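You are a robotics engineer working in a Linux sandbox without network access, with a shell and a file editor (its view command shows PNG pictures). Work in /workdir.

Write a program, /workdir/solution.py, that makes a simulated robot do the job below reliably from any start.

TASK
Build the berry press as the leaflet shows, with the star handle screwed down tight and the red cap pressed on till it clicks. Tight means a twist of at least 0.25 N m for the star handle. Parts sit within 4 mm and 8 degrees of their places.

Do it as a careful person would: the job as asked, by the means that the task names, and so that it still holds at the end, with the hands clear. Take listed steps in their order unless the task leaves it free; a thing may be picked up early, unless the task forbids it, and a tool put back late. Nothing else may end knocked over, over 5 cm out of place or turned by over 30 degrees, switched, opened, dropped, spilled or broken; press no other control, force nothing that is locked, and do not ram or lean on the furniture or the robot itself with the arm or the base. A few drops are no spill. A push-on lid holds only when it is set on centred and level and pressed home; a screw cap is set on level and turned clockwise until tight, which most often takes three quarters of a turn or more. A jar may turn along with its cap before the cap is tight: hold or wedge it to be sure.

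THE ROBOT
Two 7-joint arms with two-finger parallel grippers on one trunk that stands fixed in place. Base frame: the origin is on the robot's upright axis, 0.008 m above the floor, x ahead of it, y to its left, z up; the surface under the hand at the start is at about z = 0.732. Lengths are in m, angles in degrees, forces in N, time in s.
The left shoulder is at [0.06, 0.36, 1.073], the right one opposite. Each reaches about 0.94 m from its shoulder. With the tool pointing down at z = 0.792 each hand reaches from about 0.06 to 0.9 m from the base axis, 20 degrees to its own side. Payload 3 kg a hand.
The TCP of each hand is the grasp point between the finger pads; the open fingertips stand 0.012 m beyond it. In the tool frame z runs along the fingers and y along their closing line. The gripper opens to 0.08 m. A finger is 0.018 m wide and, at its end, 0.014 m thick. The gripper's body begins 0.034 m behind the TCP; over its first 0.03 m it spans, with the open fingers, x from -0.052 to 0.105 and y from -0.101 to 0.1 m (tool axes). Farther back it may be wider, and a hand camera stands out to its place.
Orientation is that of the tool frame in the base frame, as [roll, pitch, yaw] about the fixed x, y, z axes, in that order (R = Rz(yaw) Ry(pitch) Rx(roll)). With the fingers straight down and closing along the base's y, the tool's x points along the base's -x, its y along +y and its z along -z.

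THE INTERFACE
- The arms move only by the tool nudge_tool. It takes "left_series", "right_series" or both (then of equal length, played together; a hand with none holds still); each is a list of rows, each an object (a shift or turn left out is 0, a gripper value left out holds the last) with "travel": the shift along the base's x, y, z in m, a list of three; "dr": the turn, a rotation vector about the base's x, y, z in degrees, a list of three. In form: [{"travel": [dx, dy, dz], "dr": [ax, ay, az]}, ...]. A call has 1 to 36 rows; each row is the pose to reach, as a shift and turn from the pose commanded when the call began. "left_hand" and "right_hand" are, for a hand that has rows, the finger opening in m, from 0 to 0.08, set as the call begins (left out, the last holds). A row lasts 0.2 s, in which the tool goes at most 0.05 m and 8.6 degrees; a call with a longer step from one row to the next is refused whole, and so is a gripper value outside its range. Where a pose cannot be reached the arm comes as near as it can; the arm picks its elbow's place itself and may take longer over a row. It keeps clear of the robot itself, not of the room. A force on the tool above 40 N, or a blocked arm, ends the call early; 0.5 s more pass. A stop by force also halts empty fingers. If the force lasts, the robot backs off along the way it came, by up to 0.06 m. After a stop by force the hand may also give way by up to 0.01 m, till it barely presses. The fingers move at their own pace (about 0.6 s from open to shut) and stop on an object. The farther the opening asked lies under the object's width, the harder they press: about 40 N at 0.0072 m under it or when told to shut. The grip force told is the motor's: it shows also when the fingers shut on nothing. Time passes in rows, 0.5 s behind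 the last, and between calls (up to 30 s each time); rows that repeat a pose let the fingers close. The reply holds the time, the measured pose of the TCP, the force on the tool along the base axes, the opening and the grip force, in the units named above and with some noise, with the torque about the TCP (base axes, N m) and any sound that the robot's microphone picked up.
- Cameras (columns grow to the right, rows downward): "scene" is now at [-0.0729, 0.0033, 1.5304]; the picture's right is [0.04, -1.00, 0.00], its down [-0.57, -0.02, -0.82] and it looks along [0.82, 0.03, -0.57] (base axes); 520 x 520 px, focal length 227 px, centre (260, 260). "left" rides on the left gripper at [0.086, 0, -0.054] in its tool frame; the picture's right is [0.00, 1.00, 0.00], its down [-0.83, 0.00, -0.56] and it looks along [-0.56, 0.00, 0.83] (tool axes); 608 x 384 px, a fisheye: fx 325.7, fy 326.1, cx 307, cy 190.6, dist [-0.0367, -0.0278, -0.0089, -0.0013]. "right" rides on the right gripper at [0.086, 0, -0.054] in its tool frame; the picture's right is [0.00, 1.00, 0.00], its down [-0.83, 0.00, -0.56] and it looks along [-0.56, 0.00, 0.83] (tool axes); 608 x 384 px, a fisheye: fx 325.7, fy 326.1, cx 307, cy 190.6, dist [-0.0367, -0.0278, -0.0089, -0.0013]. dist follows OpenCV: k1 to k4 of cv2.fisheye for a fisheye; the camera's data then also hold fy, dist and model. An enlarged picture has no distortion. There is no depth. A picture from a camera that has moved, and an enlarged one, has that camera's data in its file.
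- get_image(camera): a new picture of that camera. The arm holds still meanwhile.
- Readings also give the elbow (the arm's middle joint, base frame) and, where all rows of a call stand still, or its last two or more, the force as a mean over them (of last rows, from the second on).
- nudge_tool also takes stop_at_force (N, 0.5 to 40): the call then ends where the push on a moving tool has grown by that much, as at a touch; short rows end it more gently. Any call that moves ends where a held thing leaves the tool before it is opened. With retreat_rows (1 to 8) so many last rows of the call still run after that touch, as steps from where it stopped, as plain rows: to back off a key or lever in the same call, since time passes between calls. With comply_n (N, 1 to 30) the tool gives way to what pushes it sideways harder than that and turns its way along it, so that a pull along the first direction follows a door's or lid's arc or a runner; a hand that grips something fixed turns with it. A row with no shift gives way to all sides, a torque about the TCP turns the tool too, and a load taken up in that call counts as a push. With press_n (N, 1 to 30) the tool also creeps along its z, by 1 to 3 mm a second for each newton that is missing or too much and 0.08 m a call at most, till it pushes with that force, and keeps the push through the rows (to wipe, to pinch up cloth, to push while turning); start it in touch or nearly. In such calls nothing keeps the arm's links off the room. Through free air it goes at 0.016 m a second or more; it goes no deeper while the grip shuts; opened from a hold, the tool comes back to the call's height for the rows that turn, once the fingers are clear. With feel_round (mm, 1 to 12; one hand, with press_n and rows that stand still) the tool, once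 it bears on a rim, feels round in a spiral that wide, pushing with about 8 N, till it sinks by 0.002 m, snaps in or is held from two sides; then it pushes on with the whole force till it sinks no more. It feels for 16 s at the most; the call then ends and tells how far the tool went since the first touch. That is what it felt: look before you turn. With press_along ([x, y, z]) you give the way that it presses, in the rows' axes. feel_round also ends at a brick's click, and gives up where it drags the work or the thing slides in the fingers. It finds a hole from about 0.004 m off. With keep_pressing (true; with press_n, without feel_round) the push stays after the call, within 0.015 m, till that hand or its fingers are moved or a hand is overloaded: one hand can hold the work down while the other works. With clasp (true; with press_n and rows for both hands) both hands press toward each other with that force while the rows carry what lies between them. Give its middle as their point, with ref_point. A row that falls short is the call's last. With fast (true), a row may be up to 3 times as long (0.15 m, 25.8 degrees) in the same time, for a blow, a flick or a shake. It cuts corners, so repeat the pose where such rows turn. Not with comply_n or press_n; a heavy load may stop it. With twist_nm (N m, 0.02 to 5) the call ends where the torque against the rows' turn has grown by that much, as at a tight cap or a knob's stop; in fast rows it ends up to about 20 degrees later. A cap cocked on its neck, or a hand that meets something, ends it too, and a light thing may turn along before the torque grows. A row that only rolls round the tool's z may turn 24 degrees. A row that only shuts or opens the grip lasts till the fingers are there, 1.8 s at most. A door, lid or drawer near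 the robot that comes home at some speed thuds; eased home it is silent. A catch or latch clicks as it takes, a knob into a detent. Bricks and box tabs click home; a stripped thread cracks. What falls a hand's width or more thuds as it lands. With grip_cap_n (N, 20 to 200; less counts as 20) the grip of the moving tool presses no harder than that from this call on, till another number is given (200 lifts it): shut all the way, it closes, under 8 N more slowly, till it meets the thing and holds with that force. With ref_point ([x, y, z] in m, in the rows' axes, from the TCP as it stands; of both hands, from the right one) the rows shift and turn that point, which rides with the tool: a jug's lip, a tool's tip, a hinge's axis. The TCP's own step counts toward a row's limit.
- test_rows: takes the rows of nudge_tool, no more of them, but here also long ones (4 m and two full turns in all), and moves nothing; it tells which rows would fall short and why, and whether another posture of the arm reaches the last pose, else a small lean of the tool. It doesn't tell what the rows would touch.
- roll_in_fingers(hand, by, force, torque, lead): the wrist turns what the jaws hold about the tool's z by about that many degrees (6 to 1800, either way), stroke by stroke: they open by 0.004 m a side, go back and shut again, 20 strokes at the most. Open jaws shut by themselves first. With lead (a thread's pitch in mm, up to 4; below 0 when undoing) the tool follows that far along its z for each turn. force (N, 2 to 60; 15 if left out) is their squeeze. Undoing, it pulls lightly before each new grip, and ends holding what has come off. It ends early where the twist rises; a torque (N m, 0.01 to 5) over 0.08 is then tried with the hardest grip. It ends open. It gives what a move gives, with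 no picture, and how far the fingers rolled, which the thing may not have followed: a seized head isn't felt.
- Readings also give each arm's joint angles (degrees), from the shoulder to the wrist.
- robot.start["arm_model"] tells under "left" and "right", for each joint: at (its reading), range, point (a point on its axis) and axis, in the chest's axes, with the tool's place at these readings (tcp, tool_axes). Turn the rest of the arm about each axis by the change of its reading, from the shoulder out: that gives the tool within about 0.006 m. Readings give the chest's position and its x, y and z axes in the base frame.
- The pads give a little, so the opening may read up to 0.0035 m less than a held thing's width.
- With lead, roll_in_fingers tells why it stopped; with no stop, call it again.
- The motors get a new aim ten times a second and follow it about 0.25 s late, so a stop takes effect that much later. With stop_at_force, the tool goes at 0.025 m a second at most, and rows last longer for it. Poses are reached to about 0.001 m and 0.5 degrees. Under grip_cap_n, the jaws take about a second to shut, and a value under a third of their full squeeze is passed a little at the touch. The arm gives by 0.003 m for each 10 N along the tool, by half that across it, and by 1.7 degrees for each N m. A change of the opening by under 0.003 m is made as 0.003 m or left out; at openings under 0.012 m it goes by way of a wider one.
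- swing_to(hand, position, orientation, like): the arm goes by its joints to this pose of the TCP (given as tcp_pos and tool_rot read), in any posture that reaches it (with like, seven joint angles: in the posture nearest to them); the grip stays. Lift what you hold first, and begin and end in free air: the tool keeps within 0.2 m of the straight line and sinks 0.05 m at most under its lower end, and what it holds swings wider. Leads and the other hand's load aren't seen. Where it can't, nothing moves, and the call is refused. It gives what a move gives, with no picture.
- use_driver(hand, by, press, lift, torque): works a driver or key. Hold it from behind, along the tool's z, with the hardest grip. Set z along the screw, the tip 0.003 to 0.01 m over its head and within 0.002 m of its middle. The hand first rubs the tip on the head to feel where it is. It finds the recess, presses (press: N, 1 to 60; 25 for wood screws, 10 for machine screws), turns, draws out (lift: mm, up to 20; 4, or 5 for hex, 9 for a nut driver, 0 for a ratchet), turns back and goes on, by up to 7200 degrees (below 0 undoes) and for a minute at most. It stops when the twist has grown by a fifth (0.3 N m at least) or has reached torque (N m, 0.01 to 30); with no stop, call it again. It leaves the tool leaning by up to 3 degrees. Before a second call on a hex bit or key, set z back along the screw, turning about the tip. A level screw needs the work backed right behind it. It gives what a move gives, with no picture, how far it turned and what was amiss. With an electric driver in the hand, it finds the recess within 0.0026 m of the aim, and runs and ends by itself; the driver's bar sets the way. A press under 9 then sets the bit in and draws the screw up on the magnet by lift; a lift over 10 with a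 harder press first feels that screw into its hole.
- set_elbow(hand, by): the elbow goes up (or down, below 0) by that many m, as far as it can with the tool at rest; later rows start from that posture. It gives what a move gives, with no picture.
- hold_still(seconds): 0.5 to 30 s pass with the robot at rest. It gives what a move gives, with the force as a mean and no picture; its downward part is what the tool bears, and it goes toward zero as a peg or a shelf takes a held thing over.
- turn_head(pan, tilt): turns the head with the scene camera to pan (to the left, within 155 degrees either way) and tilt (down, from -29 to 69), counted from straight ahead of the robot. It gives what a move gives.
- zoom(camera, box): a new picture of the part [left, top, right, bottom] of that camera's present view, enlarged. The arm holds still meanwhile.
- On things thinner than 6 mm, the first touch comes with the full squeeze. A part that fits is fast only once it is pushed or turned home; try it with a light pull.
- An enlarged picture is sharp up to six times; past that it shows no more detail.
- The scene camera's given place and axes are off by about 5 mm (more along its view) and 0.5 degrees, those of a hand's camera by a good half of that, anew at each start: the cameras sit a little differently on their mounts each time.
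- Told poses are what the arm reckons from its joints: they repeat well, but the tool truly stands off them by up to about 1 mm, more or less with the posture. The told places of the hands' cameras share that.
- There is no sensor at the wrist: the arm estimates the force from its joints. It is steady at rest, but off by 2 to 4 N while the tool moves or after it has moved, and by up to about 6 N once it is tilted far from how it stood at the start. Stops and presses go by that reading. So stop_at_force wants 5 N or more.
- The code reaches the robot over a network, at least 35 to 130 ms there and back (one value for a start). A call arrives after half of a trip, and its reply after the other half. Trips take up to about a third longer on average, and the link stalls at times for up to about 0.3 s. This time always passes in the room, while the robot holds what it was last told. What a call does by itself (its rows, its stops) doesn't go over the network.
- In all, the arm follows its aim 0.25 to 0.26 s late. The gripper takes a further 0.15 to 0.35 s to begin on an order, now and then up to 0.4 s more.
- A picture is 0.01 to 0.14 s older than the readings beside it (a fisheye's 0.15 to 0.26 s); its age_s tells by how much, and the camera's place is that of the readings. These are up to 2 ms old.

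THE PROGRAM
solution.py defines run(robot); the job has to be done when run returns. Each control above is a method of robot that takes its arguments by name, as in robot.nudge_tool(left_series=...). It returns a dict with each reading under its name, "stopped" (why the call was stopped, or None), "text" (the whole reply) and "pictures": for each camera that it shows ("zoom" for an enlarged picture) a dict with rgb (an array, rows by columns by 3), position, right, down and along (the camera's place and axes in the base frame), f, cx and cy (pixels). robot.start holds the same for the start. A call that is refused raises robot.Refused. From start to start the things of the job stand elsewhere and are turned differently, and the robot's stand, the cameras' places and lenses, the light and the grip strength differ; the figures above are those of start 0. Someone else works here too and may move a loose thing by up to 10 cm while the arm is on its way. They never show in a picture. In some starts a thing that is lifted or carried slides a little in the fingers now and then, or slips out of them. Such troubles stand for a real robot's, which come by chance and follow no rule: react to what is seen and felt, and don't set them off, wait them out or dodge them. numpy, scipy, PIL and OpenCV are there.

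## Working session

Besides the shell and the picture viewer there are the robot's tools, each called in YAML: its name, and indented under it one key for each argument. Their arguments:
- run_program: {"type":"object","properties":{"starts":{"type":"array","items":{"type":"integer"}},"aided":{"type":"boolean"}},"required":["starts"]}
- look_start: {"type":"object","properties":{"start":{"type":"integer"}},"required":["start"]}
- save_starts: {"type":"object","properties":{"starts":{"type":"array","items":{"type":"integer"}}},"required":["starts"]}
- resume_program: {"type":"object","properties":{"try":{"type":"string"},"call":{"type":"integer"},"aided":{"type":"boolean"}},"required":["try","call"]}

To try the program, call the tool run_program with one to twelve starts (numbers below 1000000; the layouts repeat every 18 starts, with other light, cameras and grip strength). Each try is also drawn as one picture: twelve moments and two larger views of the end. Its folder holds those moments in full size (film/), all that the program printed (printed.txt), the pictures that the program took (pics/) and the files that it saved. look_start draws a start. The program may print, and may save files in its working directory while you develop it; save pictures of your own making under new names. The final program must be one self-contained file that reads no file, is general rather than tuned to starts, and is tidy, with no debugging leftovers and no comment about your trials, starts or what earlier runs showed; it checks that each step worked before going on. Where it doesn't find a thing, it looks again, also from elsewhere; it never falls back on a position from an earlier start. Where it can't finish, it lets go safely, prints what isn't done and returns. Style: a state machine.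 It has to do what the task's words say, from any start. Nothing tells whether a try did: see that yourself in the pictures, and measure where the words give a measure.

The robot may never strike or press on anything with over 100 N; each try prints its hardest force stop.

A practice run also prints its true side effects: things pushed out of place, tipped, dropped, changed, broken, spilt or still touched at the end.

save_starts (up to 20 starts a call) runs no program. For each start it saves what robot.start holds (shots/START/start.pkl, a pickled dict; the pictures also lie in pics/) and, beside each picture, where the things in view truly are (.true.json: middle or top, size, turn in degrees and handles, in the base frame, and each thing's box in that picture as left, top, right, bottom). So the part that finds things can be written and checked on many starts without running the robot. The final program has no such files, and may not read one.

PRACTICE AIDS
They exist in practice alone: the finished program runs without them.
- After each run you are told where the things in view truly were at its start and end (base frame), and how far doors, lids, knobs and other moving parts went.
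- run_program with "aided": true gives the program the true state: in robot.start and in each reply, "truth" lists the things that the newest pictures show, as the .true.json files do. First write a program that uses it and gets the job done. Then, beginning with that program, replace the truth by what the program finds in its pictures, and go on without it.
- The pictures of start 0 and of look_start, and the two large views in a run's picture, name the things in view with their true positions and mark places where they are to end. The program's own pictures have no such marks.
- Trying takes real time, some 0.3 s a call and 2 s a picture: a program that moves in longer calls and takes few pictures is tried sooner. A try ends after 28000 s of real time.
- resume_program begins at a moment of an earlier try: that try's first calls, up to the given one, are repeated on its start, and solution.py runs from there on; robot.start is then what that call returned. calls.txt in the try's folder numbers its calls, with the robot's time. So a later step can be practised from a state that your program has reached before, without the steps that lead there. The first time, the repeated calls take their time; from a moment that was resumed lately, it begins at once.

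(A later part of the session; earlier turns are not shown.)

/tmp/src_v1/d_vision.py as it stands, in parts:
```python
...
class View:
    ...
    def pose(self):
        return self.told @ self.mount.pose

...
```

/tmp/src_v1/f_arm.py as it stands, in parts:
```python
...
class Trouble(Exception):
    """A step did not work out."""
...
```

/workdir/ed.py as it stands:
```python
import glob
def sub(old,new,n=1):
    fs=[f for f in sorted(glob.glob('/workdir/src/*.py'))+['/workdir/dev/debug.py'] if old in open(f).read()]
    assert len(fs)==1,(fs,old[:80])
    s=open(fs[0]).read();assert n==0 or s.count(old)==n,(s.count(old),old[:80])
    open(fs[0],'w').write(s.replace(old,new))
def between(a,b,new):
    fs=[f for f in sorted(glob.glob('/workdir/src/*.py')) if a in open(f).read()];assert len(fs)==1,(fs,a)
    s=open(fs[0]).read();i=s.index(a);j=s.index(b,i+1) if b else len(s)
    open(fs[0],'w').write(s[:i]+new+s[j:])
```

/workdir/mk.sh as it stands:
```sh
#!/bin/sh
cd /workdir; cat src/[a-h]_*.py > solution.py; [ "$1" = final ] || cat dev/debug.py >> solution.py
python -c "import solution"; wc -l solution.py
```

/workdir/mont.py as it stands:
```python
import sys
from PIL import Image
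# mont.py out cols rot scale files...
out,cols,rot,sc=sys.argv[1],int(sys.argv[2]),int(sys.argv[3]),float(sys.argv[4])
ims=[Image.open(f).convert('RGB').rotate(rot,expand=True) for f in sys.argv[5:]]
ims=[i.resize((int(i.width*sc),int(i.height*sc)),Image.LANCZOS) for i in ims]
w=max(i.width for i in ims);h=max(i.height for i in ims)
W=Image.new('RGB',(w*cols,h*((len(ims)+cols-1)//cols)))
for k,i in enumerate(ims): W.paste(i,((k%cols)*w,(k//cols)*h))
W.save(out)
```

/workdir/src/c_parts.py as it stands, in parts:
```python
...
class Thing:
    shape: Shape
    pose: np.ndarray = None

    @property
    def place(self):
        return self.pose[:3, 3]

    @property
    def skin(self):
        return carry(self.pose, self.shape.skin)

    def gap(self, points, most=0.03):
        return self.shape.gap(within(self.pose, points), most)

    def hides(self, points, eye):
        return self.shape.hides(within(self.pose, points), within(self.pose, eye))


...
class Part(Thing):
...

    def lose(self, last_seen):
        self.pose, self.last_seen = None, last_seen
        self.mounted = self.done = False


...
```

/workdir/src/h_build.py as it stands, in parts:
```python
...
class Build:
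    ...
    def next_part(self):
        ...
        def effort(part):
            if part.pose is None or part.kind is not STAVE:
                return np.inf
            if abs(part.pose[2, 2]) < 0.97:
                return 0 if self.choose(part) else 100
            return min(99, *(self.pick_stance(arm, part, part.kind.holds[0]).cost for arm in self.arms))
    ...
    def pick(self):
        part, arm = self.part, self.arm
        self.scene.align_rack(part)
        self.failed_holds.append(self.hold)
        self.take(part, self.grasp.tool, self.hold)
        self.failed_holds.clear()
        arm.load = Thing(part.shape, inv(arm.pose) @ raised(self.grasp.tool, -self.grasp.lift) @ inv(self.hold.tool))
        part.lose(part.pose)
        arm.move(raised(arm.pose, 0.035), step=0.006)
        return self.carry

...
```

View /workdir/a.png

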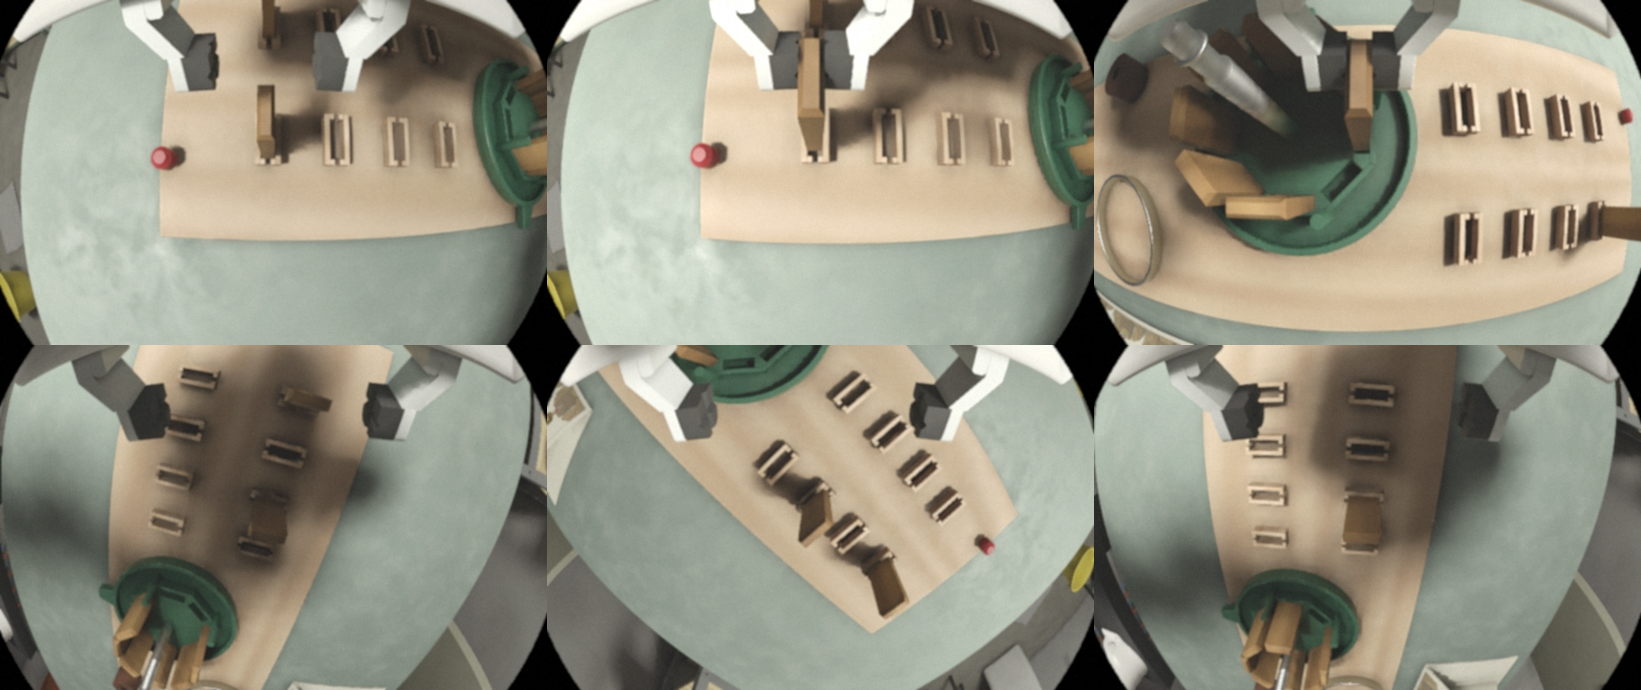

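```bash
cd /workdir && cat > /tmp/e.py <<'E'
from ed import *
sub("""                part.lose(part.pose)
                raise Trouble(f"the {part.kind.name} needs another grip")""","""                if not part.is_upright:
                    part.lose(part.pose)
                raise Trouble(f"the {part.kind.name} needs another grip")""")
sub("""            if abs(part.pose[2, 2]) < 0.97:
""","""            if not part.is_upright:
""")
sub("""    def lose(self, last_seen):""","""    @property
    def is_upright(self):
        return abs(self.pose[2, 2]) > 0.97

    def lose(self, last_seen):""")
E
PYTHONPATH=. python /tmp/e.py; ./mk.sh; for s in 400 408; do ls runs/047_start$s/pics | grep -v zoom | grep png | tr '\n' ' ' | sed 's/\.png//g; s/_left/l/g; s/_right/r/g; s/_scene/S/g'; echo; done
```

```text
1862 solution.py
000l 000r 000S 004S 016l 019l 024l 028l 035r 038r 043r 047r 051S 060S 064l 068l 074l 079l 089l 092l 097l 100l 106l 110l 118l 121l 125l 128l 134l 137l 145l 148l 152l 155l 161l 164l 172l 175l 180l 183l 189l 193l 201l 204l 209l 212l 217l 222l 229l 232l 237l 240l 245l 249l 256l 261l 265l 268l 274l 281S 293l 297l 301l 304l 310l 322S 333l 337l 341l 344l 349l 352l 361l 365l 372r 375r 380r 383r 390r 394r 409r 412r 415r 418r 423r 426r 435r 438r 441r 444r 449r 452r 461r 464r 469S 481l 485l 490r 495r 498r 501r 504r 507r 512r 515r 523r 526r 529r 532r 537r 541r 549r 552r 570r 573r 578l 581l 586l 590l 597l 600l 615l 618l 621l 624l 
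000l 000r 000S 004S 018l 022l 027l 031l 038r 041r 046r 050r 054S 065S 069l 074l 080l 085l 094l 097l 102l 105l 111l 115l 123l 126l 130l 133l 139l 142l 150l 153l 157l 160l 166l 169l 173l 177l 182l 186l 188l 194l 202l 205l 209l 212l 217l 222l 229l 233l 237l 240l 246l 250l 258l 261l 266l 269l 274l 279l 287l 291l 294l 297l 302l 307l 314l 317l 321l 324l 329l 332l 334l 342l 345l 361l 364l 379l 382l 387r 391r 396r 399r 408r 411r 414r 417r 422r 426r 434r 437r 440r 443r 449r 452r 459r 462r 465r 468r 474r 477r 484r 487r 506r 509r 514l 517l 522l 526l 533l 536l 551l 554l 557l 560l 
```

```bash
cd /workdir && P=runs/047_start400/pics; Q=runs/047_start408/pics; python mont.py a.png 3 180 0.9 $P/461_right.png $P/464_right.png $P/498_right.png $Q/166_left.png $Q/169_left.png $Q/173_left.png $Q/177_left.png $Q/182_left.png $Q/194_left.png
```

```text
(no output)
```

View /workdir/a.png

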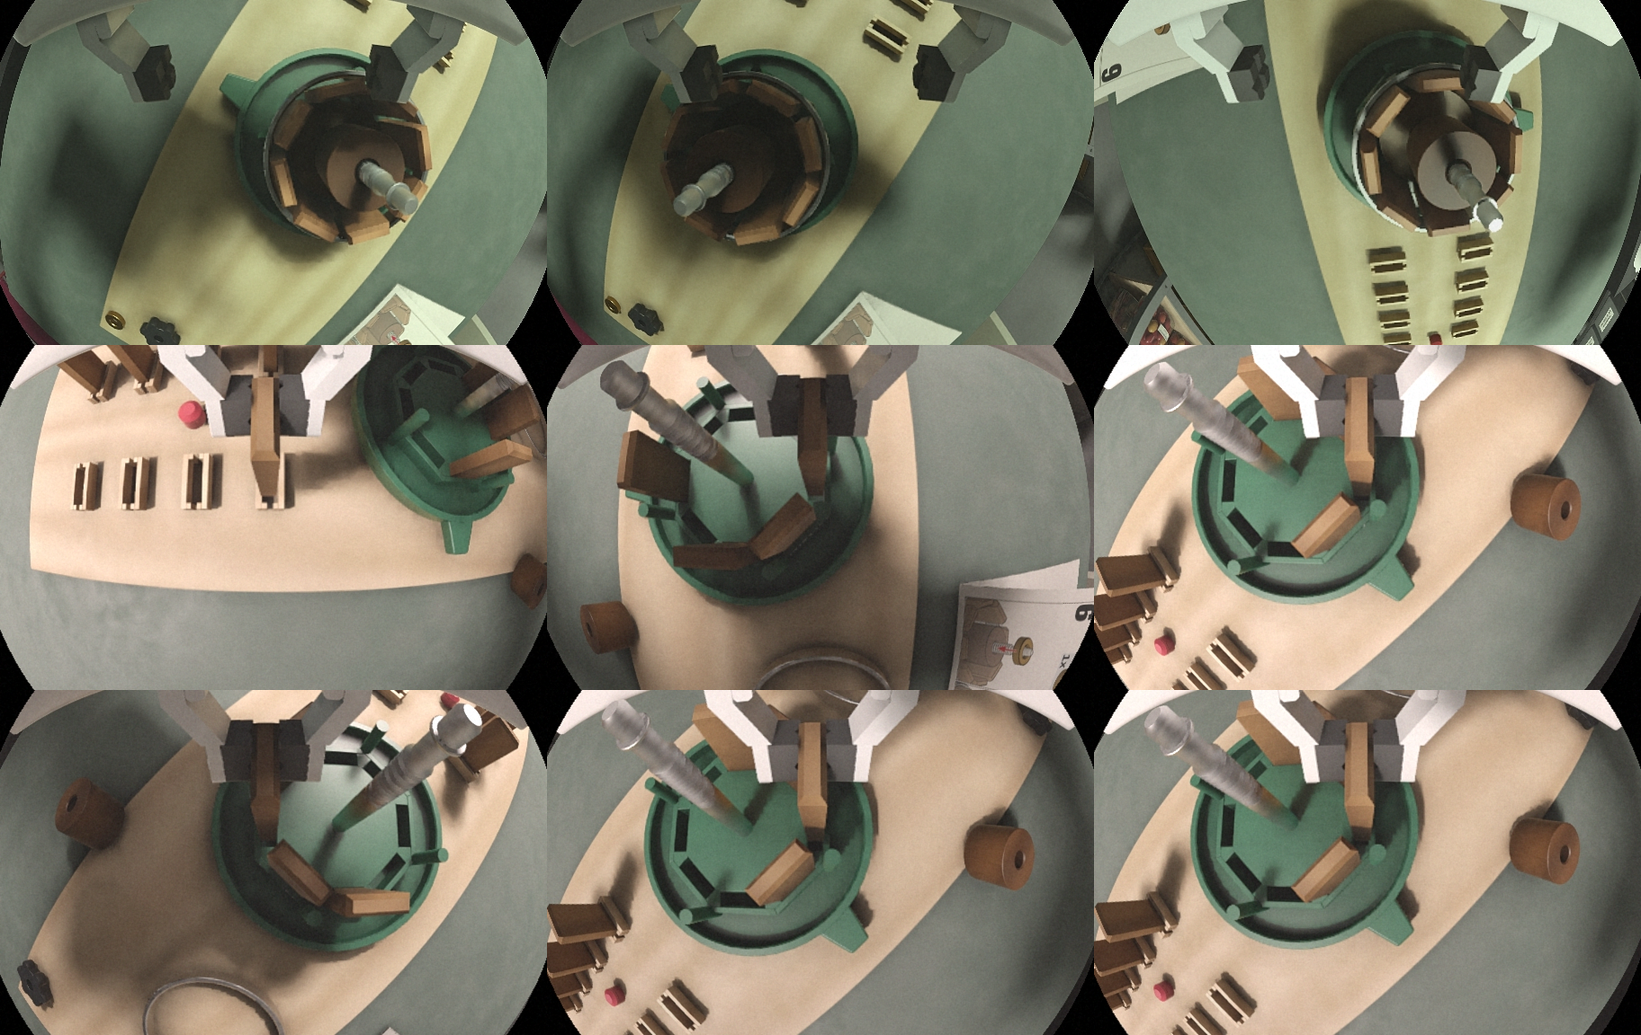

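run_program:
  starts: [412,413,414,415,416,417,7001,7002,7003,7004,7005,7006]
  aided: true

```text
start 412: the program ran to its end; ended at 991 s after 486 calls; force stops 0; side effects: none; picture: runs/058_start412/film.png
truly, at the start (base frame, m): berry press pan middle [0.641, -0.008, 0.839], turned -89.0 degrees; oak stave middle [0.694, 0.138, 0.799], turned -89.0 degrees; oak stave middle [0.693, 0.19, 0.799], turned -89.0 degrees; oak stave middle [0.692, 0.242, 0.799], turned -89.0 degrees; oak stave middle [0.691, 0.294, 0.799], turned -89.0 degrees; oak stave middle [0.594, 0.136, 0.799], turned -89.0 degrees; oak stave middle [0.593, 0.188, 0.799], turned -89.0 degrees; oak stave middle [0.592, 0.24, 0.799], turned -89.0 degrees; oak stave middle [0.591, 0.292, 0.799], turned -89.0 degrees; basket hoop middle [0.712, -0.215, 0.763], turned 124.0 degrees; pressing plate middle [0.747, -0.401, 0.774], turned 82.0 degrees; spacer block middle [0.536, 0.109, 0.776], turned 4.0 degrees; thrust washer middle [0.517, -0.21, 0.756], turned -72.0 degrees; star handle middle [0.634, -0.413, 0.757], turned 5.0 degrees; spindle cap middle [0.752, 0.253, 0.764], turned -94.0 degrees; press parts board middle [0.648, -0.008, 0.756], turned -89.0 degrees
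truly, at the end (base frame, m): berry press pan middle [0.641, -0.008, 0.839], turned -89.0 degrees; oak stave middle [0.606, -0.01, 0.811], turned -179.0 degrees; oak stave middle [0.621, 0.023, 0.811], turned 136.0 degrees; oak stave middle [0.684, 0.025, 0.811], turned 46.0 degrees; oak stave middle [0.652, 0.038, 0.811], turned -89.0 degrees; oak stave middle [0.698, -0.007, 0.811], turned 1.0 degrees; oak stave middle [0.621, -0.041, 0.811], turned 46.0 degrees; oak stave middle [0.686, -0.04, 0.811], turned -44.0 degrees; oak stave middle [0.654, -0.054, 0.811], turned 91.0 degrees; basket hoop middle [0.653, -0.008, 0.829], turned 125.0 degrees; pressing plate middle [0.653, -0.007, 0.805], turned 125.0 degrees; spacer block middle [0.653, -0.008, 0.848], turned 7.0 degrees; thrust washer middle [0.652, -0.008, 0.875], turned 64.0 degrees; star handle middle [0.653, -0.008, 0.892], turned 16.0 degrees; spindle cap middle [0.653, -0.008, 0.922], turned -101.0 degrees

start 413: the program ran to its end; ended at 1021 s after 515 calls; force stops 0; side effects: none; picture: runs/058_start413/film.png
truly, at the start (base frame, m): berry press pan middle [0.68, 0.157, 0.826], turned 77.0 degrees; oak stave middle [0.749, 0.31, 0.786], turned -85.0 degrees; oak stave middle [0.744, 0.361, 0.786], turned -85.0 degrees; oak stave middle [0.74, 0.413, 0.786], turned -85.0 degrees; oak stave middle [0.735, 0.465, 0.786], turned -85.0 degrees; oak stave middle [0.649, 0.301, 0.786], turned -85.0 degrees; oak stave middle [0.645, 0.353, 0.786], turned -85.0 degrees; oak stave middle [0.64, 0.404, 0.786], turned -85.0 degrees; oak stave middle [0.636, 0.456, 0.786], turned -85.0 degrees; basket hoop middle [0.783, -0.014, 0.75], turned -85.0 degrees; pressing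 plate middle [0.775, -0.137, 0.762], turned -72.0 degrees; spacer block middle [0.61, -0.119, 0.763], turned 101.0 degrees; thrust washer middle [0.73, -0.265, 0.737], turned -171.0 degrees; star handle middle [0.664, -0.193, 0.753], turned -166.0 degrees; spindle cap middle [0.666, 0.501, 0.751], turned -107.0 degrees; press parts board middle [0.712, 0.161, 0.743], turned -85.0 degrees
truly, at the end (base frame, m): berry press pan middle [0.644, 0.171, 0.826], turned 77.0 degrees; oak stave middle [0.587, 0.184, 0.798], turned 167.0 degrees; oak stave middle [0.608, 0.213, 0.798], turned 122.0 degrees; oak stave middle [0.642, 0.219, 0.798], turned 77.0 degrees; oak stave middle [0.672, 0.198, 0.798], turned -148.0 degrees; oak stave middle [0.676, 0.165, 0.798], turned -12.0 degrees; oak stave middle [0.593, 0.149, 0.798], turned 32.0 degrees; oak stave middle [0.622, 0.129, 0.798], turned -103.0 degrees; oak stave middle [0.656, 0.135, 0.798], turned -58.0 degrees; basket hoop middle [0.632, 0.175, 0.817], turned -33.0 degrees; pressing plate middle [0.633, 0.174, 0.792], turned -70.0 degrees; spacer block middle [0.633, 0.174, 0.835], turned 178.0 degrees; thrust washer middle [0.633, 0.173, 0.862], turned -168.0 degrees; star handle middle [0.632, 0.174, 0.879], turned 61.0 degrees; spindle cap middle [0.632, 0.174, 0.909], turned -103.0 degrees

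start 414: the program ran to its end; ended at 1554 s after 708 calls; force stops 0; side effects: none; picture: runs/058_start414/film.png
truly, at the start (base frame, m): berry press pan middle [0.654, 0.003, 0.833], turned -84.0 degrees; oak stave middle [0.695, 0.153, 0.793], turned -84.0 degrees; oak stave middle [0.69, 0.205, 0.793], turned -84.0 degrees; oak stave middle [0.685, 0.257, 0.793], turned -84.0 degrees; oak stave middle [0.679, 0.308, 0.793], turned -84.0 degrees; oak stave middle [0.596, 0.143, 0.793], turned -84.0 degrees; oak stave middle [0.591, 0.194, 0.793], turned -84.0 degrees; oak stave middle [0.585, 0.246, 0.793], turned -84.0 degrees; oak stave middle [0.58, 0.298, 0.793], turned -84.0 degrees; basket hoop middle [0.734, -0.17, 0.757], turned -84.0 degrees; pressing plate middle [0.742, -0.358, 0.769], turned -84.0 degrees; spacer block middle [0.624, -0.409, 0.767], turned 82.0 degrees; thrust washer middle [0.616, -0.198, 0.753], turned 47.0 degrees; star handle middle [0.586, -0.315, 0.76], turned 3.0 degrees; spindle cap middle [0.532, 0.273, 0.758], turned -131.0 degrees; press parts board middle [0.661, 0.004, 0.751], turned -84.0 degrees
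truly, at the end (base frame, m): berry press pan middle [0.654, 0.003, 0.833], turned -84.0 degrees; oak stave middle [0.712, 0.009, 0.805], turned -174.0 degrees; oak stave middle [0.661, 0.05, 0.805], turned -84.0 degrees; oak stave middle [0.695, 0.04, 0.805], turned 51.0 degrees; oak stave middle [0.63, 0.034, 0.805], turned -39.0 degrees; oak stave middle [0.62, 0.0, 0.805], turned 6.0 degrees; oak stave middle [0.701, -0.025, 0.805], turned -39.0 degrees; oak stave middle [0.637, -0.032, 0.805], turned 51.0 degrees; oak stave middle [0.671, -0.042, 0.805], turned 96.0 degrees; basket hoop middle [0.666, 0.005, 0.823], turned -74.0 degrees; pressing plate middle [0.666, 0.004, 0.799], turned -48.0 degrees; spacer block middle [0.666, 0.005, 0.842], turned 153.0 degrees; thrust washer middle [0.666, 0.004, 0.869], turned 52.0 degrees; star handle middle [0.666, 0.004, 0.886], turned 20.0 degrees; spindle cap middle [0.666, 0.004, 0.916], turned -126.0 degrees

start 415: the program ran to its end; ended at 1028 s after 507 calls; force stops 0; side effects: none; picture: runs/058_start415/film.png
truly, at the start (base frame, m): berry press pan middle [0.785, 0.143, 0.829], turned -86.0 degrees; oak stave middle [0.831, 0.292, 0.789], turned -86.0 degrees; oak stave middle [0.827, 0.344, 0.789], turned -86.0 degrees; oak stave middle [0.823, 0.396, 0.789], turned -86.0 degrees; oak stave middle [0.819, 0.448, 0.789], turned -86.0 degrees; oak stave middle [0.731, 0.284, 0.789], turned -86.0 degrees; oak stave middle [0.727, 0.336, 0.789], turned -86.0 degrees; oak stave middle [0.723, 0.388, 0.789], turned -86.0 degrees; oak stave middle [0.719, 0.44, 0.789], turned -86.0 degrees; basket hoop middle [0.86, -0.032, 0.753], turned -86.0 degrees; pressing plate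 middle [0.917, -0.177, 0.765], turned -37.0 degrees; spacer block middle [0.703, -0.006, 0.766], turned 113.0 degrees; thrust washer middle [0.756, -0.134, 0.749], turned 30.0 degrees; star handle middle [0.681, -0.256, 0.748], turned 26.0 degrees; spindle cap middle [0.676, 0.4, 0.754], turned -91.0 degrees
truly, at the end (base frame, m): berry press pan middle [0.785, 0.143, 0.829], turned -86.0 degrees; oak stave middle [0.801, 0.098, 0.802], turned -85.0 degrees; oak stave middle [0.832, 0.114, 0.801], turned -41.0 degrees; oak stave middle [0.843, 0.148, 0.801], turned -176.0 degrees; oak stave middle [0.751, 0.141, 0.801], turned -176.0 degrees; oak stave middle [0.762, 0.174, 0.801], turned -41.0 degrees; oak stave middle [0.767, 0.109, 0.801], turned -130.0 degrees; oak stave middle [0.827, 0.179, 0.801], turned -131.0 degrees; oak stave middle [0.793, 0.19, 0.801], turned -86.0 degrees; basket hoop middle [0.797, 0.145, 0.82], turned -114.0 degrees; pressing plate middle [0.797, 0.144, 0.795], turned -18.0 degrees; spacer block middle [0.796, 0.144, 0.838], turned 117.0 degrees; thrust washer middle [0.796, 0.144, 0.865], turned 95.0 degrees; star handle middle [0.797, 0.144, 0.882], turned -42.0 degrees; spindle cap middle [0.797, 0.144, 0.913], turned -93.0 degrees

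start 416: the program ran to its end; ended at 1449 s after 647 calls; force stops 0; side effects: none; picture: runs/058_start416/film.png
truly, at the start (base frame, m): berry press pan middle [0.654, -0.01, 0.831], turned 174.0 degrees; oak stave middle [0.725, 0.129, 0.791], turned -96.0 degrees; oak stave middle [0.731, 0.181, 0.791], turned -96.0 degrees; oak stave middle [0.736, 0.232, 0.791], turned -96.0 degrees; oak stave middle [0.742, 0.284, 0.791], turned -96.0 degrees; oak stave middle [0.625, 0.14, 0.791], turned -96.0 degrees; oak stave middle [0.631, 0.192, 0.791], turned -96.0 degrees; oak stave middle [0.637, 0.243, 0.791], turned -96.0 degrees; oak stave middle [0.643, 0.295, 0.791], turned -96.0 degrees; basket hoop middle [0.703, -0.218, 0.755], turned -94.0 degrees; pressing plate middle [0.712, -0.403, 0.767], turned 155.0 degrees; spacer block middle [0.488, -0.309, 0.766], turned 148.0 degrees; thrust washer middle [0.598, -0.241, 0.751], turned 84.0 degrees; star handle middle [0.605, -0.324, 0.758], turned -87.0 degrees; spindle cap middle [0.688, 0.211, 0.756], turned 153.0 degrees
truly, at the end (base frame, m): berry press pan middle [0.654, -0.01, 0.831], turned 174.0 degrees; oak stave middle [0.618, -0.051, 0.803], turned -141.0 degrees; oak stave middle [0.623, 0.013, 0.803], turned 129.0 degrees; oak stave middle [0.658, 0.024, 0.803], turned -96.0 degrees; oak stave middle [0.689, 0.007, 0.803], turned -141.0 degrees; oak stave middle [0.681, -0.056, 0.804], turned 129.0 degrees; oak stave middle [0.698, -0.027, 0.803], turned -5.0 degrees; oak stave middle [0.607, -0.018, 0.803], turned 174.0 degrees; oak stave middle [0.648, -0.068, 0.803], turned 84.0 degrees; basket hoop middle [0.651, -0.022, 0.821], turned -82.0 degrees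; pressing plate middle [0.653, -0.023, 0.797], turned -165.0 degrees; spacer block middle [0.653, -0.023, 0.84], turned -93.0 degrees; thrust washer middle [0.654, -0.022, 0.867], turned 94.0 degrees; star handle middle [0.653, -0.022, 0.884], turned -84.0 degrees; spindle cap middle [0.653, -0.022, 0.914], turned 147.0 degrees

start 417: the program ran to its end; ended at 1003 s after 491 calls; force stops 0; side effects: none; picture: runs/058_start417/film.png
truly, at the start (base frame, m): berry press pan middle [0.744, 0.039, 0.837], turned -92.0 degrees; oak stave middle [0.806, 0.182, 0.797], turned -92.0 degrees; oak stave middle [0.807, 0.234, 0.797], turned -92.0 degrees; oak stave middle [0.809, 0.286, 0.797], turned -92.0 degrees; oak stave middle [0.81, 0.338, 0.797], turned -92.0 degrees; oak stave middle [0.706, 0.185, 0.797], turned -92.0 degrees; oak stave middle [0.707, 0.237, 0.797], turned -92.0 degrees; oak stave middle [0.709, 0.289, 0.797], turned -92.0 degrees; oak stave middle [0.71, 0.341, 0.797], turned -92.0 degrees; basket hoop middle [0.829, -0.161, 0.761], turned -7.0 degrees; pressing plate middle [0.762, -0.318, 0.773], turned -81.0 degrees; spacer block middle [0.623, -0.094, 0.774], turned 61.0 degrees; thrust washer middle [0.706, -0.129, 0.757], turned 77.0 degrees; star handle middle [0.641, -0.263, 0.764], turned 15.0 degrees; spindle cap middle [0.748, 0.267, 0.762], turned -85.0 degrees; press parts board middle [0.751, 0.039, 0.755], turned -92.0 degrees
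truly, at the end (base frame, m): berry press pan middle [0.744, 0.039, 0.837], turned -92.0 degrees; oak stave middle [0.755, -0.007, 0.809], turned -92.0 degrees; oak stave middle [0.788, 0.005, 0.809], turned -47.0 degrees; oak stave middle [0.71, 0.04, 0.809], turned 178.0 degrees; oak stave middle [0.725, 0.072, 0.809], turned -47.0 degrees; oak stave middle [0.803, 0.037, 0.809], turned 178.0 degrees; oak stave middle [0.758, 0.085, 0.809], turned -92.0 degrees; oak stave middle [0.79, 0.071, 0.809], turned -137.0 degrees; oak stave middle [0.723, 0.007, 0.809], turned -137.0 degrees; basket hoop middle [0.756, 0.038, 0.827], turned -11.0 degrees; pressing plate middle [0.757, 0.039, 0.803], turned -22.0 degrees; spacer block middle [0.756, 0.039, 0.846], turned 91.0 degrees; thrust washer middle [0.757, 0.039, 0.873], turned -30.0 degrees; star handle middle [0.756, 0.039, 0.89], turned 69.0 degrees; spindle cap middle [0.756, 0.039, 0.92], turned -83.0 degrees

start 7001: the program ran to its end; ended at 1022 s after 510 calls; force stops 0; side effects: none; picture: runs/058_start7001/film.png
truly, at the start (base frame, m): berry press pan middle [0.645, -0.096, 0.835], turned 77.0 degrees; oak stave middle [0.715, 0.057, 0.795], turned -85.0 degrees; oak stave middle [0.71, 0.108, 0.795], turned -85.0 degrees; oak stave middle [0.706, 0.16, 0.795], turned -85.0 degrees; oak stave middle [0.701, 0.212, 0.795], turned -85.0 degrees; oak stave middle [0.615, 0.048, 0.795], turned -85.0 degrees; oak stave middle [0.611, 0.1, 0.795], turned -85.0 degrees; oak stave middle [0.606, 0.151, 0.795], turned -85.0 degrees; oak stave middle [0.601, 0.203, 0.795], turned -85.0 degrees; basket hoop middle [0.748, -0.267, 0.759], turned -85.0 degrees; pressing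 plate middle [0.741, -0.39, 0.771], turned -72.0 degrees; spacer block middle [0.576, -0.372, 0.772], turned 101.0 degrees; thrust washer middle [0.695, -0.518, 0.746], turned -171.0 degrees; star handle middle [0.629, -0.446, 0.762], turned -166.0 degrees; spindle cap middle [0.632, 0.248, 0.76], turned -107.0 degrees; press parts board middle [0.678, -0.092, 0.753], turned -85.0 degrees
truly, at the end (base frame, m): berry press pan middle [0.645, -0.096, 0.835], turned 77.0 degrees; oak stave middle [0.588, -0.083, 0.807], turned 167.0 degrees; oak stave middle [0.609, -0.054, 0.807], turned 122.0 degrees; oak stave middle [0.595, -0.117, 0.807], turned -148.0 degrees; oak stave middle [0.673, -0.068, 0.807], turned -148.0 degrees; oak stave middle [0.644, -0.048, 0.807], turned 77.0 degrees; oak stave middle [0.658, -0.132, 0.807], turned 122.0 degrees; oak stave middle [0.679, -0.103, 0.807], turned -13.0 degrees; oak stave middle [0.623, -0.138, 0.807], turned 77.0 degrees; basket hoop middle [0.633, -0.092, 0.826], turned -52.0 degrees; pressing plate middle [0.633, -0.093, 0.801], turned -70.0 degrees; spacer block middle [0.633, -0.093, 0.844], turned 149.0 degrees; thrust washer middle [0.634, -0.093, 0.871], turned -108.0 degrees; star handle middle [0.634, -0.093, 0.888], turned -180.0 degrees; spindle cap middle [0.634, -0.093, 0.918], turned -104.0 degrees

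start 7002: the program ran to its end; ended at 985 s after 489 calls; force stops 0; side effects: none; picture: runs/058_start7002/film.png
truly, at the start (base frame, m): berry press pan middle [0.654, 0.003, 0.834], turned -84.0 degrees; oak stave middle [0.695, 0.153, 0.794], turned -84.0 degrees; oak stave middle [0.69, 0.205, 0.794], turned -84.0 degrees; oak stave middle [0.685, 0.257, 0.794], turned -84.0 degrees; oak stave middle [0.679, 0.308, 0.794], turned -84.0 degrees; oak stave middle [0.596, 0.143, 0.794], turned -84.0 degrees; oak stave middle [0.591, 0.195, 0.794], turned -84.0 degrees; oak stave middle [0.585, 0.246, 0.794], turned -84.0 degrees; oak stave middle [0.58, 0.298, 0.794], turned -84.0 degrees; basket hoop middle [0.734, -0.169, 0.758], turned -84.0 degrees; pressing plate middle [0.742, -0.358, 0.77], turned -84.0 degrees; spacer block middle [0.625, -0.408, 0.767], turned 82.0 degrees; thrust washer middle [0.616, -0.198, 0.754], turned 47.0 degrees; star handle middle [0.586, -0.315, 0.761], turned 3.0 degrees; spindle cap middle [0.532, 0.273, 0.759], turned -131.0 degrees; press parts board middle [0.661, 0.004, 0.752], turned -84.0 degrees
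truly, at the end (base frame, m): berry press pan middle [0.654, 0.003, 0.834], turned -84.0 degrees; oak stave middle [0.62, 0.0, 0.806], turned -174.0 degrees; oak stave middle [0.661, 0.05, 0.806], turned -84.0 degrees; oak stave middle [0.695, 0.04, 0.806], turned 51.0 degrees; oak stave middle [0.63, 0.034, 0.806], turned -39.0 degrees; oak stave middle [0.712, 0.009, 0.806], turned 5.0 degrees; oak stave middle [0.636, -0.031, 0.806], turned 51.0 degrees; oak stave middle [0.702, -0.024, 0.806], turned -40.0 degrees; oak stave middle [0.671, -0.041, 0.806], turned 96.0 degrees; basket hoop middle [0.665, 0.006, 0.824], turned -78.0 degrees; pressing plate middle [0.665, 0.005, 0.8], turned -48.0 degrees; spacer block middle [0.665, 0.004, 0.843], turned 150.0 degrees; thrust washer middle [0.665, 0.005, 0.87], turned 69.0 degrees; star handle middle [0.666, 0.004, 0.887], turned 81.0 degrees; spindle cap middle [0.666, 0.004, 0.917], turned -127.0 degrees

start 7003: the program ran to its end; ended at 1036 s after 510 calls; force stops 0; side effects: none; picture: runs/058_start7003/film.png
truly, at the start (base frame, m): berry press pan middle [0.693, 0.036, 0.835], turned -86.0 degrees; oak stave middle [0.739, 0.185, 0.795], turned -86.0 degrees; oak stave middle [0.735, 0.236, 0.795], turned -86.0 degrees; oak stave middle [0.731, 0.288, 0.795], turned -86.0 degrees; oak stave middle [0.727, 0.34, 0.795], turned -86.0 degrees; oak stave middle [0.639, 0.177, 0.795], turned -86.0 degrees; oak stave middle [0.635, 0.229, 0.795], turned -86.0 degrees; oak stave middle [0.631, 0.281, 0.795], turned -86.0 degrees; oak stave middle [0.627, 0.333, 0.795], turned -86.0 degrees; basket hoop middle [0.768, -0.139, 0.759], turned -86.0 degrees; pressing plate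 middle [0.824, -0.284, 0.771], turned -37.0 degrees; spacer block middle [0.611, -0.114, 0.772], turned 113.0 degrees; thrust washer middle [0.664, -0.241, 0.755], turned 30.0 degrees; star handle middle [0.589, -0.363, 0.754], turned 26.0 degrees; spindle cap middle [0.584, 0.292, 0.76], turned -91.0 degrees; press parts board middle [0.7, 0.036, 0.753], turned -86.0 degrees
truly, at the end (base frame, m): berry press pan middle [0.693, 0.036, 0.835], turned -86.0 degrees; oak stave middle [0.67, 0.067, 0.807], turned 139.0 degrees; oak stave middle [0.701, 0.083, 0.807], turned -86.0 degrees; oak stave middle [0.675, 0.001, 0.807], turned -131.0 degrees; oak stave middle [0.735, 0.071, 0.807], turned -129.0 degrees; oak stave middle [0.751, 0.04, 0.807], turned 5.0 degrees; oak stave middle [0.739, 0.007, 0.807], turned 140.0 degrees; oak stave middle [0.659, 0.033, 0.807], turned 4.0 degrees; oak stave middle [0.708, -0.009, 0.807], turned 94.0 degrees; basket hoop middle [0.704, 0.036, 0.826], turned 39.0 degrees; pressing plate middle [0.704, 0.037, 0.801], turned -33.0 degrees; spacer block middle [0.705, 0.037, 0.844], turned 101.0 degrees; thrust washer middle [0.705, 0.036, 0.871], turned 34.0 degrees; star handle middle [0.705, 0.037, 0.888], turned 139.0 degrees; spindle cap middle [0.705, 0.037, 0.919], turned -89.0 degrees

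start 7004: the program ran to its end; ended at 1824 s after 841 calls; force stops 0; side effects: none; picture: runs/058_start7004/film.png
truly, at the start (base frame, m): berry press pan middle [0.754, -0.019, 0.828], turned 174.0 degrees; oak stave middle [0.824, 0.12, 0.788], turned -96.0 degrees; oak stave middle [0.83, 0.171, 0.788], turned -96.0 degrees; oak stave middle [0.836, 0.223, 0.788], turned -96.0 degrees; oak stave middle [0.842, 0.275, 0.788], turned -96.0 degrees; oak stave middle [0.725, 0.131, 0.788], turned -96.0 degrees; oak stave middle [0.731, 0.182, 0.788], turned -96.0 degrees; oak stave middle [0.736, 0.234, 0.788], turned -96.0 degrees; oak stave middle [0.742, 0.286, 0.788], turned -96.0 degrees; basket hoop middle [0.802, -0.227, 0.752], turned -94.0 degrees; pressing plate middle [0.812, -0.412, 0.764], turned 155.0 degrees; spacer block middle [0.588, -0.318, 0.763], turned 148.0 degrees; thrust washer middle [0.698, -0.251, 0.748], turned 84.0 degrees; star handle middle [0.705, -0.333, 0.755], turned -87.0 degrees; spindle cap middle [0.787, 0.202, 0.753], turned 153.0 degrees
truly, at the end (base frame, m): berry press pan middle [0.686, -0.003, 0.828], turned 170.0 degrees; oak stave middle [0.676, -0.06, 0.8], turned -100.0 degrees; oak stave middle [0.71, -0.052, 0.8], turned -55.0 degrees; oak stave middle [0.729, -0.023, 0.8], turned 169.0 degrees; oak stave middle [0.721, 0.012, 0.8], turned -146.0 degrees; oak stave middle [0.639, -0.007, 0.8], turned -11.0 degrees; oak stave middle [0.646, -0.041, 0.8], turned 35.0 degrees; oak stave middle [0.658, 0.023, 0.8], turned -55.0 degrees; oak stave middle [0.692, 0.031, 0.8], turned -100.0 degrees; basket hoop middle [0.682, -0.014, 0.818], turned -71.0 degrees; pressing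 plate middle [0.684, -0.015, 0.794], turned 161.0 degrees; spacer block middle [0.685, -0.015, 0.837], turned 82.0 degrees; thrust washer middle [0.684, -0.015, 0.864], turned 90.0 degrees; star handle middle [0.684, -0.015, 0.881], turned -87.0 degrees; spindle cap middle [0.684, -0.015, 0.911], turned 150.0 degrees

start 7005: the program ran to its end; ended at 1051 s after 523 calls; force stops 0; side effects: none; picture: runs/058_start7005/film.png
truly, at the start (base frame, m): berry press pan middle [0.744, 0.039, 0.84], turned -92.0 degrees; oak stave middle [0.806, 0.182, 0.8], turned -92.0 degrees; oak stave middle [0.807, 0.234, 0.8], turned -92.0 degrees; oak stave middle [0.809, 0.286, 0.8], turned -92.0 degrees; oak stave middle [0.81, 0.338, 0.8], turned -92.0 degrees; oak stave middle [0.706, 0.185, 0.8], turned -92.0 degrees; oak stave middle [0.707, 0.237, 0.8], turned -92.0 degrees; oak stave middle [0.709, 0.289, 0.8], turned -92.0 degrees; oak stave middle [0.71, 0.341, 0.8], turned -92.0 degrees; basket hoop middle [0.829, -0.161, 0.764], turned -7.0 degrees; pressing plate middle [0.762, -0.318, 0.776], turned -81.0 degrees; spacer block middle [0.623, -0.094, 0.777], turned 61.0 degrees; thrust washer middle [0.706, -0.129, 0.76], turned 77.0 degrees; star handle middle [0.641, -0.263, 0.767], turned 15.0 degrees; spindle cap middle [0.748, 0.267, 0.765], turned -85.0 degrees; press parts board middle [0.751, 0.039, 0.758], turned -92.0 degrees
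truly, at the end (base frame, m): berry press pan middle [0.744, 0.039, 0.84], turned -92.0 degrees; oak stave middle [0.755, -0.007, 0.812], turned -92.0 degrees; oak stave middle [0.788, 0.005, 0.812], turned -47.0 degrees; oak stave middle [0.803, 0.037, 0.812], turned 179.0 degrees; oak stave middle [0.725, 0.072, 0.812], turned -47.0 degrees; oak stave middle [0.711, 0.04, 0.812], turned 178.0 degrees; oak stave middle [0.758, 0.085, 0.812], turned -92.0 degrees; oak stave middle [0.79, 0.071, 0.812], turned -136.0 degrees; oak stave middle [0.723, 0.007, 0.812], turned -137.0 degrees; basket hoop middle [0.756, 0.038, 0.83], turned -11.0 degrees; pressing plate middle [0.756, 0.039, 0.806], turned -149.0 degrees; spacer block middle [0.757, 0.039, 0.849], turned 90.0 degrees; thrust washer middle [0.757, 0.038, 0.876], turned 75.0 degrees; star handle middle [0.756, 0.039, 0.893], turned -169.0 degrees; spindle cap middle [0.756, 0.039, 0.923], turned -84.0 degrees

start 7006: the program ran to its end; ended at 980 s after 486 calls; force stops 0; side effects: none; picture: runs/058_start7006/film.png
truly, at the start (base frame, m): berry press pan middle [0.791, 0.044, 0.828], turned -93.0 degrees; oak stave middle [0.856, 0.185, 0.788], turned -93.0 degrees; oak stave middle [0.859, 0.237, 0.788], turned -93.0 degrees; oak stave middle [0.862, 0.289, 0.788], turned -93.0 degrees; oak stave middle [0.865, 0.341, 0.788], turned -93.0 degrees; oak stave middle [0.756, 0.191, 0.788], turned -93.0 degrees; oak stave middle [0.759, 0.243, 0.788], turned -93.0 degrees; oak stave middle [0.762, 0.295, 0.788], turned -93.0 degrees; oak stave middle [0.765, 0.347, 0.788], turned -93.0 degrees; basket hoop middle [0.842, -0.139, 0.752], turned -93.0 degrees; pressing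 plate middle [0.818, -0.364, 0.762], turned -163.0 degrees; spacer block middle [0.69, -0.116, 0.765], turned 57.0 degrees; thrust washer middle [0.673, -0.292, 0.748], turned 107.0 degrees; star handle middle [0.74, -0.256, 0.755], turned -172.0 degrees
truly, at the end (base frame, m): berry press pan middle [0.745, 0.069, 0.828], turned -93.0 degrees; oak stave middle [0.754, 0.022, 0.8], turned -93.0 degrees; oak stave middle [0.786, 0.036, 0.8], turned -48.0 degrees; oak stave middle [0.711, 0.072, 0.8], turned 176.0 degrees; oak stave middle [0.722, 0.038, 0.8], turned -138.0 degrees; oak stave middle [0.726, 0.103, 0.8], turned -48.0 degrees; oak stave middle [0.803, 0.066, 0.8], turned 177.0 degrees; oak stave middle [0.76, 0.115, 0.8], turned -93.0 degrees; basket hoop middle [0.757, 0.069, 0.818], turned -52.0 degrees; pressing plate middle [0.756, 0.069, 0.794], turned -110.0 degrees; spacer block middle [0.757, 0.069, 0.837], turned 98.0 degrees; thrust washer middle [0.756, 0.069, 0.864], turned -1.0 degrees; star handle middle [0.757, 0.069, 0.881], turned -110.0 degrees; spindle cap middle [0.757, 0.069, 0.911], turned 2.0 degrees
```

```bash
cd /workdir && ls && cat mk.sh q.sh && for s in 414 416 7004; do echo == $s; ./q.sh 058_start$s | grep -v -E 'PICK|^OK|PARK' | cut -c1-200 | tail -40; done
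```

```text
a.png
all.png
b.png
dev
ed.py
exlib.py
h.png
k.png
mk.sh
mont.py
p.png
p.sh
pics
q.sh
runs
s.png
shots
solution.py
src
start0
tab.py
tab.txt
tab2.py
tab3.py
w.png
#!/bin/sh
cd /workdir; cat src/[a-h]_*.py > solution.py; [ "$1" = final ] || cat dev/debug.py >> solution.py
python -c "import solution"; wc -l solution.py
#!/bin/sh
# short log
grep -E '^[a-z_]+: |Not done|Traceback|DROP|PICK|PARK|misfit|force on the tool [^c]|Error' runs/$1/printed.txt | grep -v 'injected' | sed -E 's/\[[-0-9 ]*\] w [0-9.]* cpu [0-9]*//; s/^[0-9.]* //; s/; the commanded.*//; s/ +misfit (\[[^]]*\]).*/  OK \1/; s/stopped in row [0-9]* .[a-z]* hand.: //' | cut -c1-${2:-130} | uniq -c | sed 's/^ *1 //;s/^ *//'
== 414
inspect: the spacer is not where it should be
find: the spacer is not to be seen
== 416
carry: the left hand did not arrive: the held thing left the tool
carry: the left hand did not arrive: the held thing left the tool
pick: the hand met something on its way to the star handle
== 7004
carry: the stave is not in the fingers
carry: the left hand did not arrive: the held thing left the tool
park: the stave needs another grip
park: the stave needs another grip
park: the stave needs another grip
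carry: the right hand did not arrive: the held thing left the tool
```

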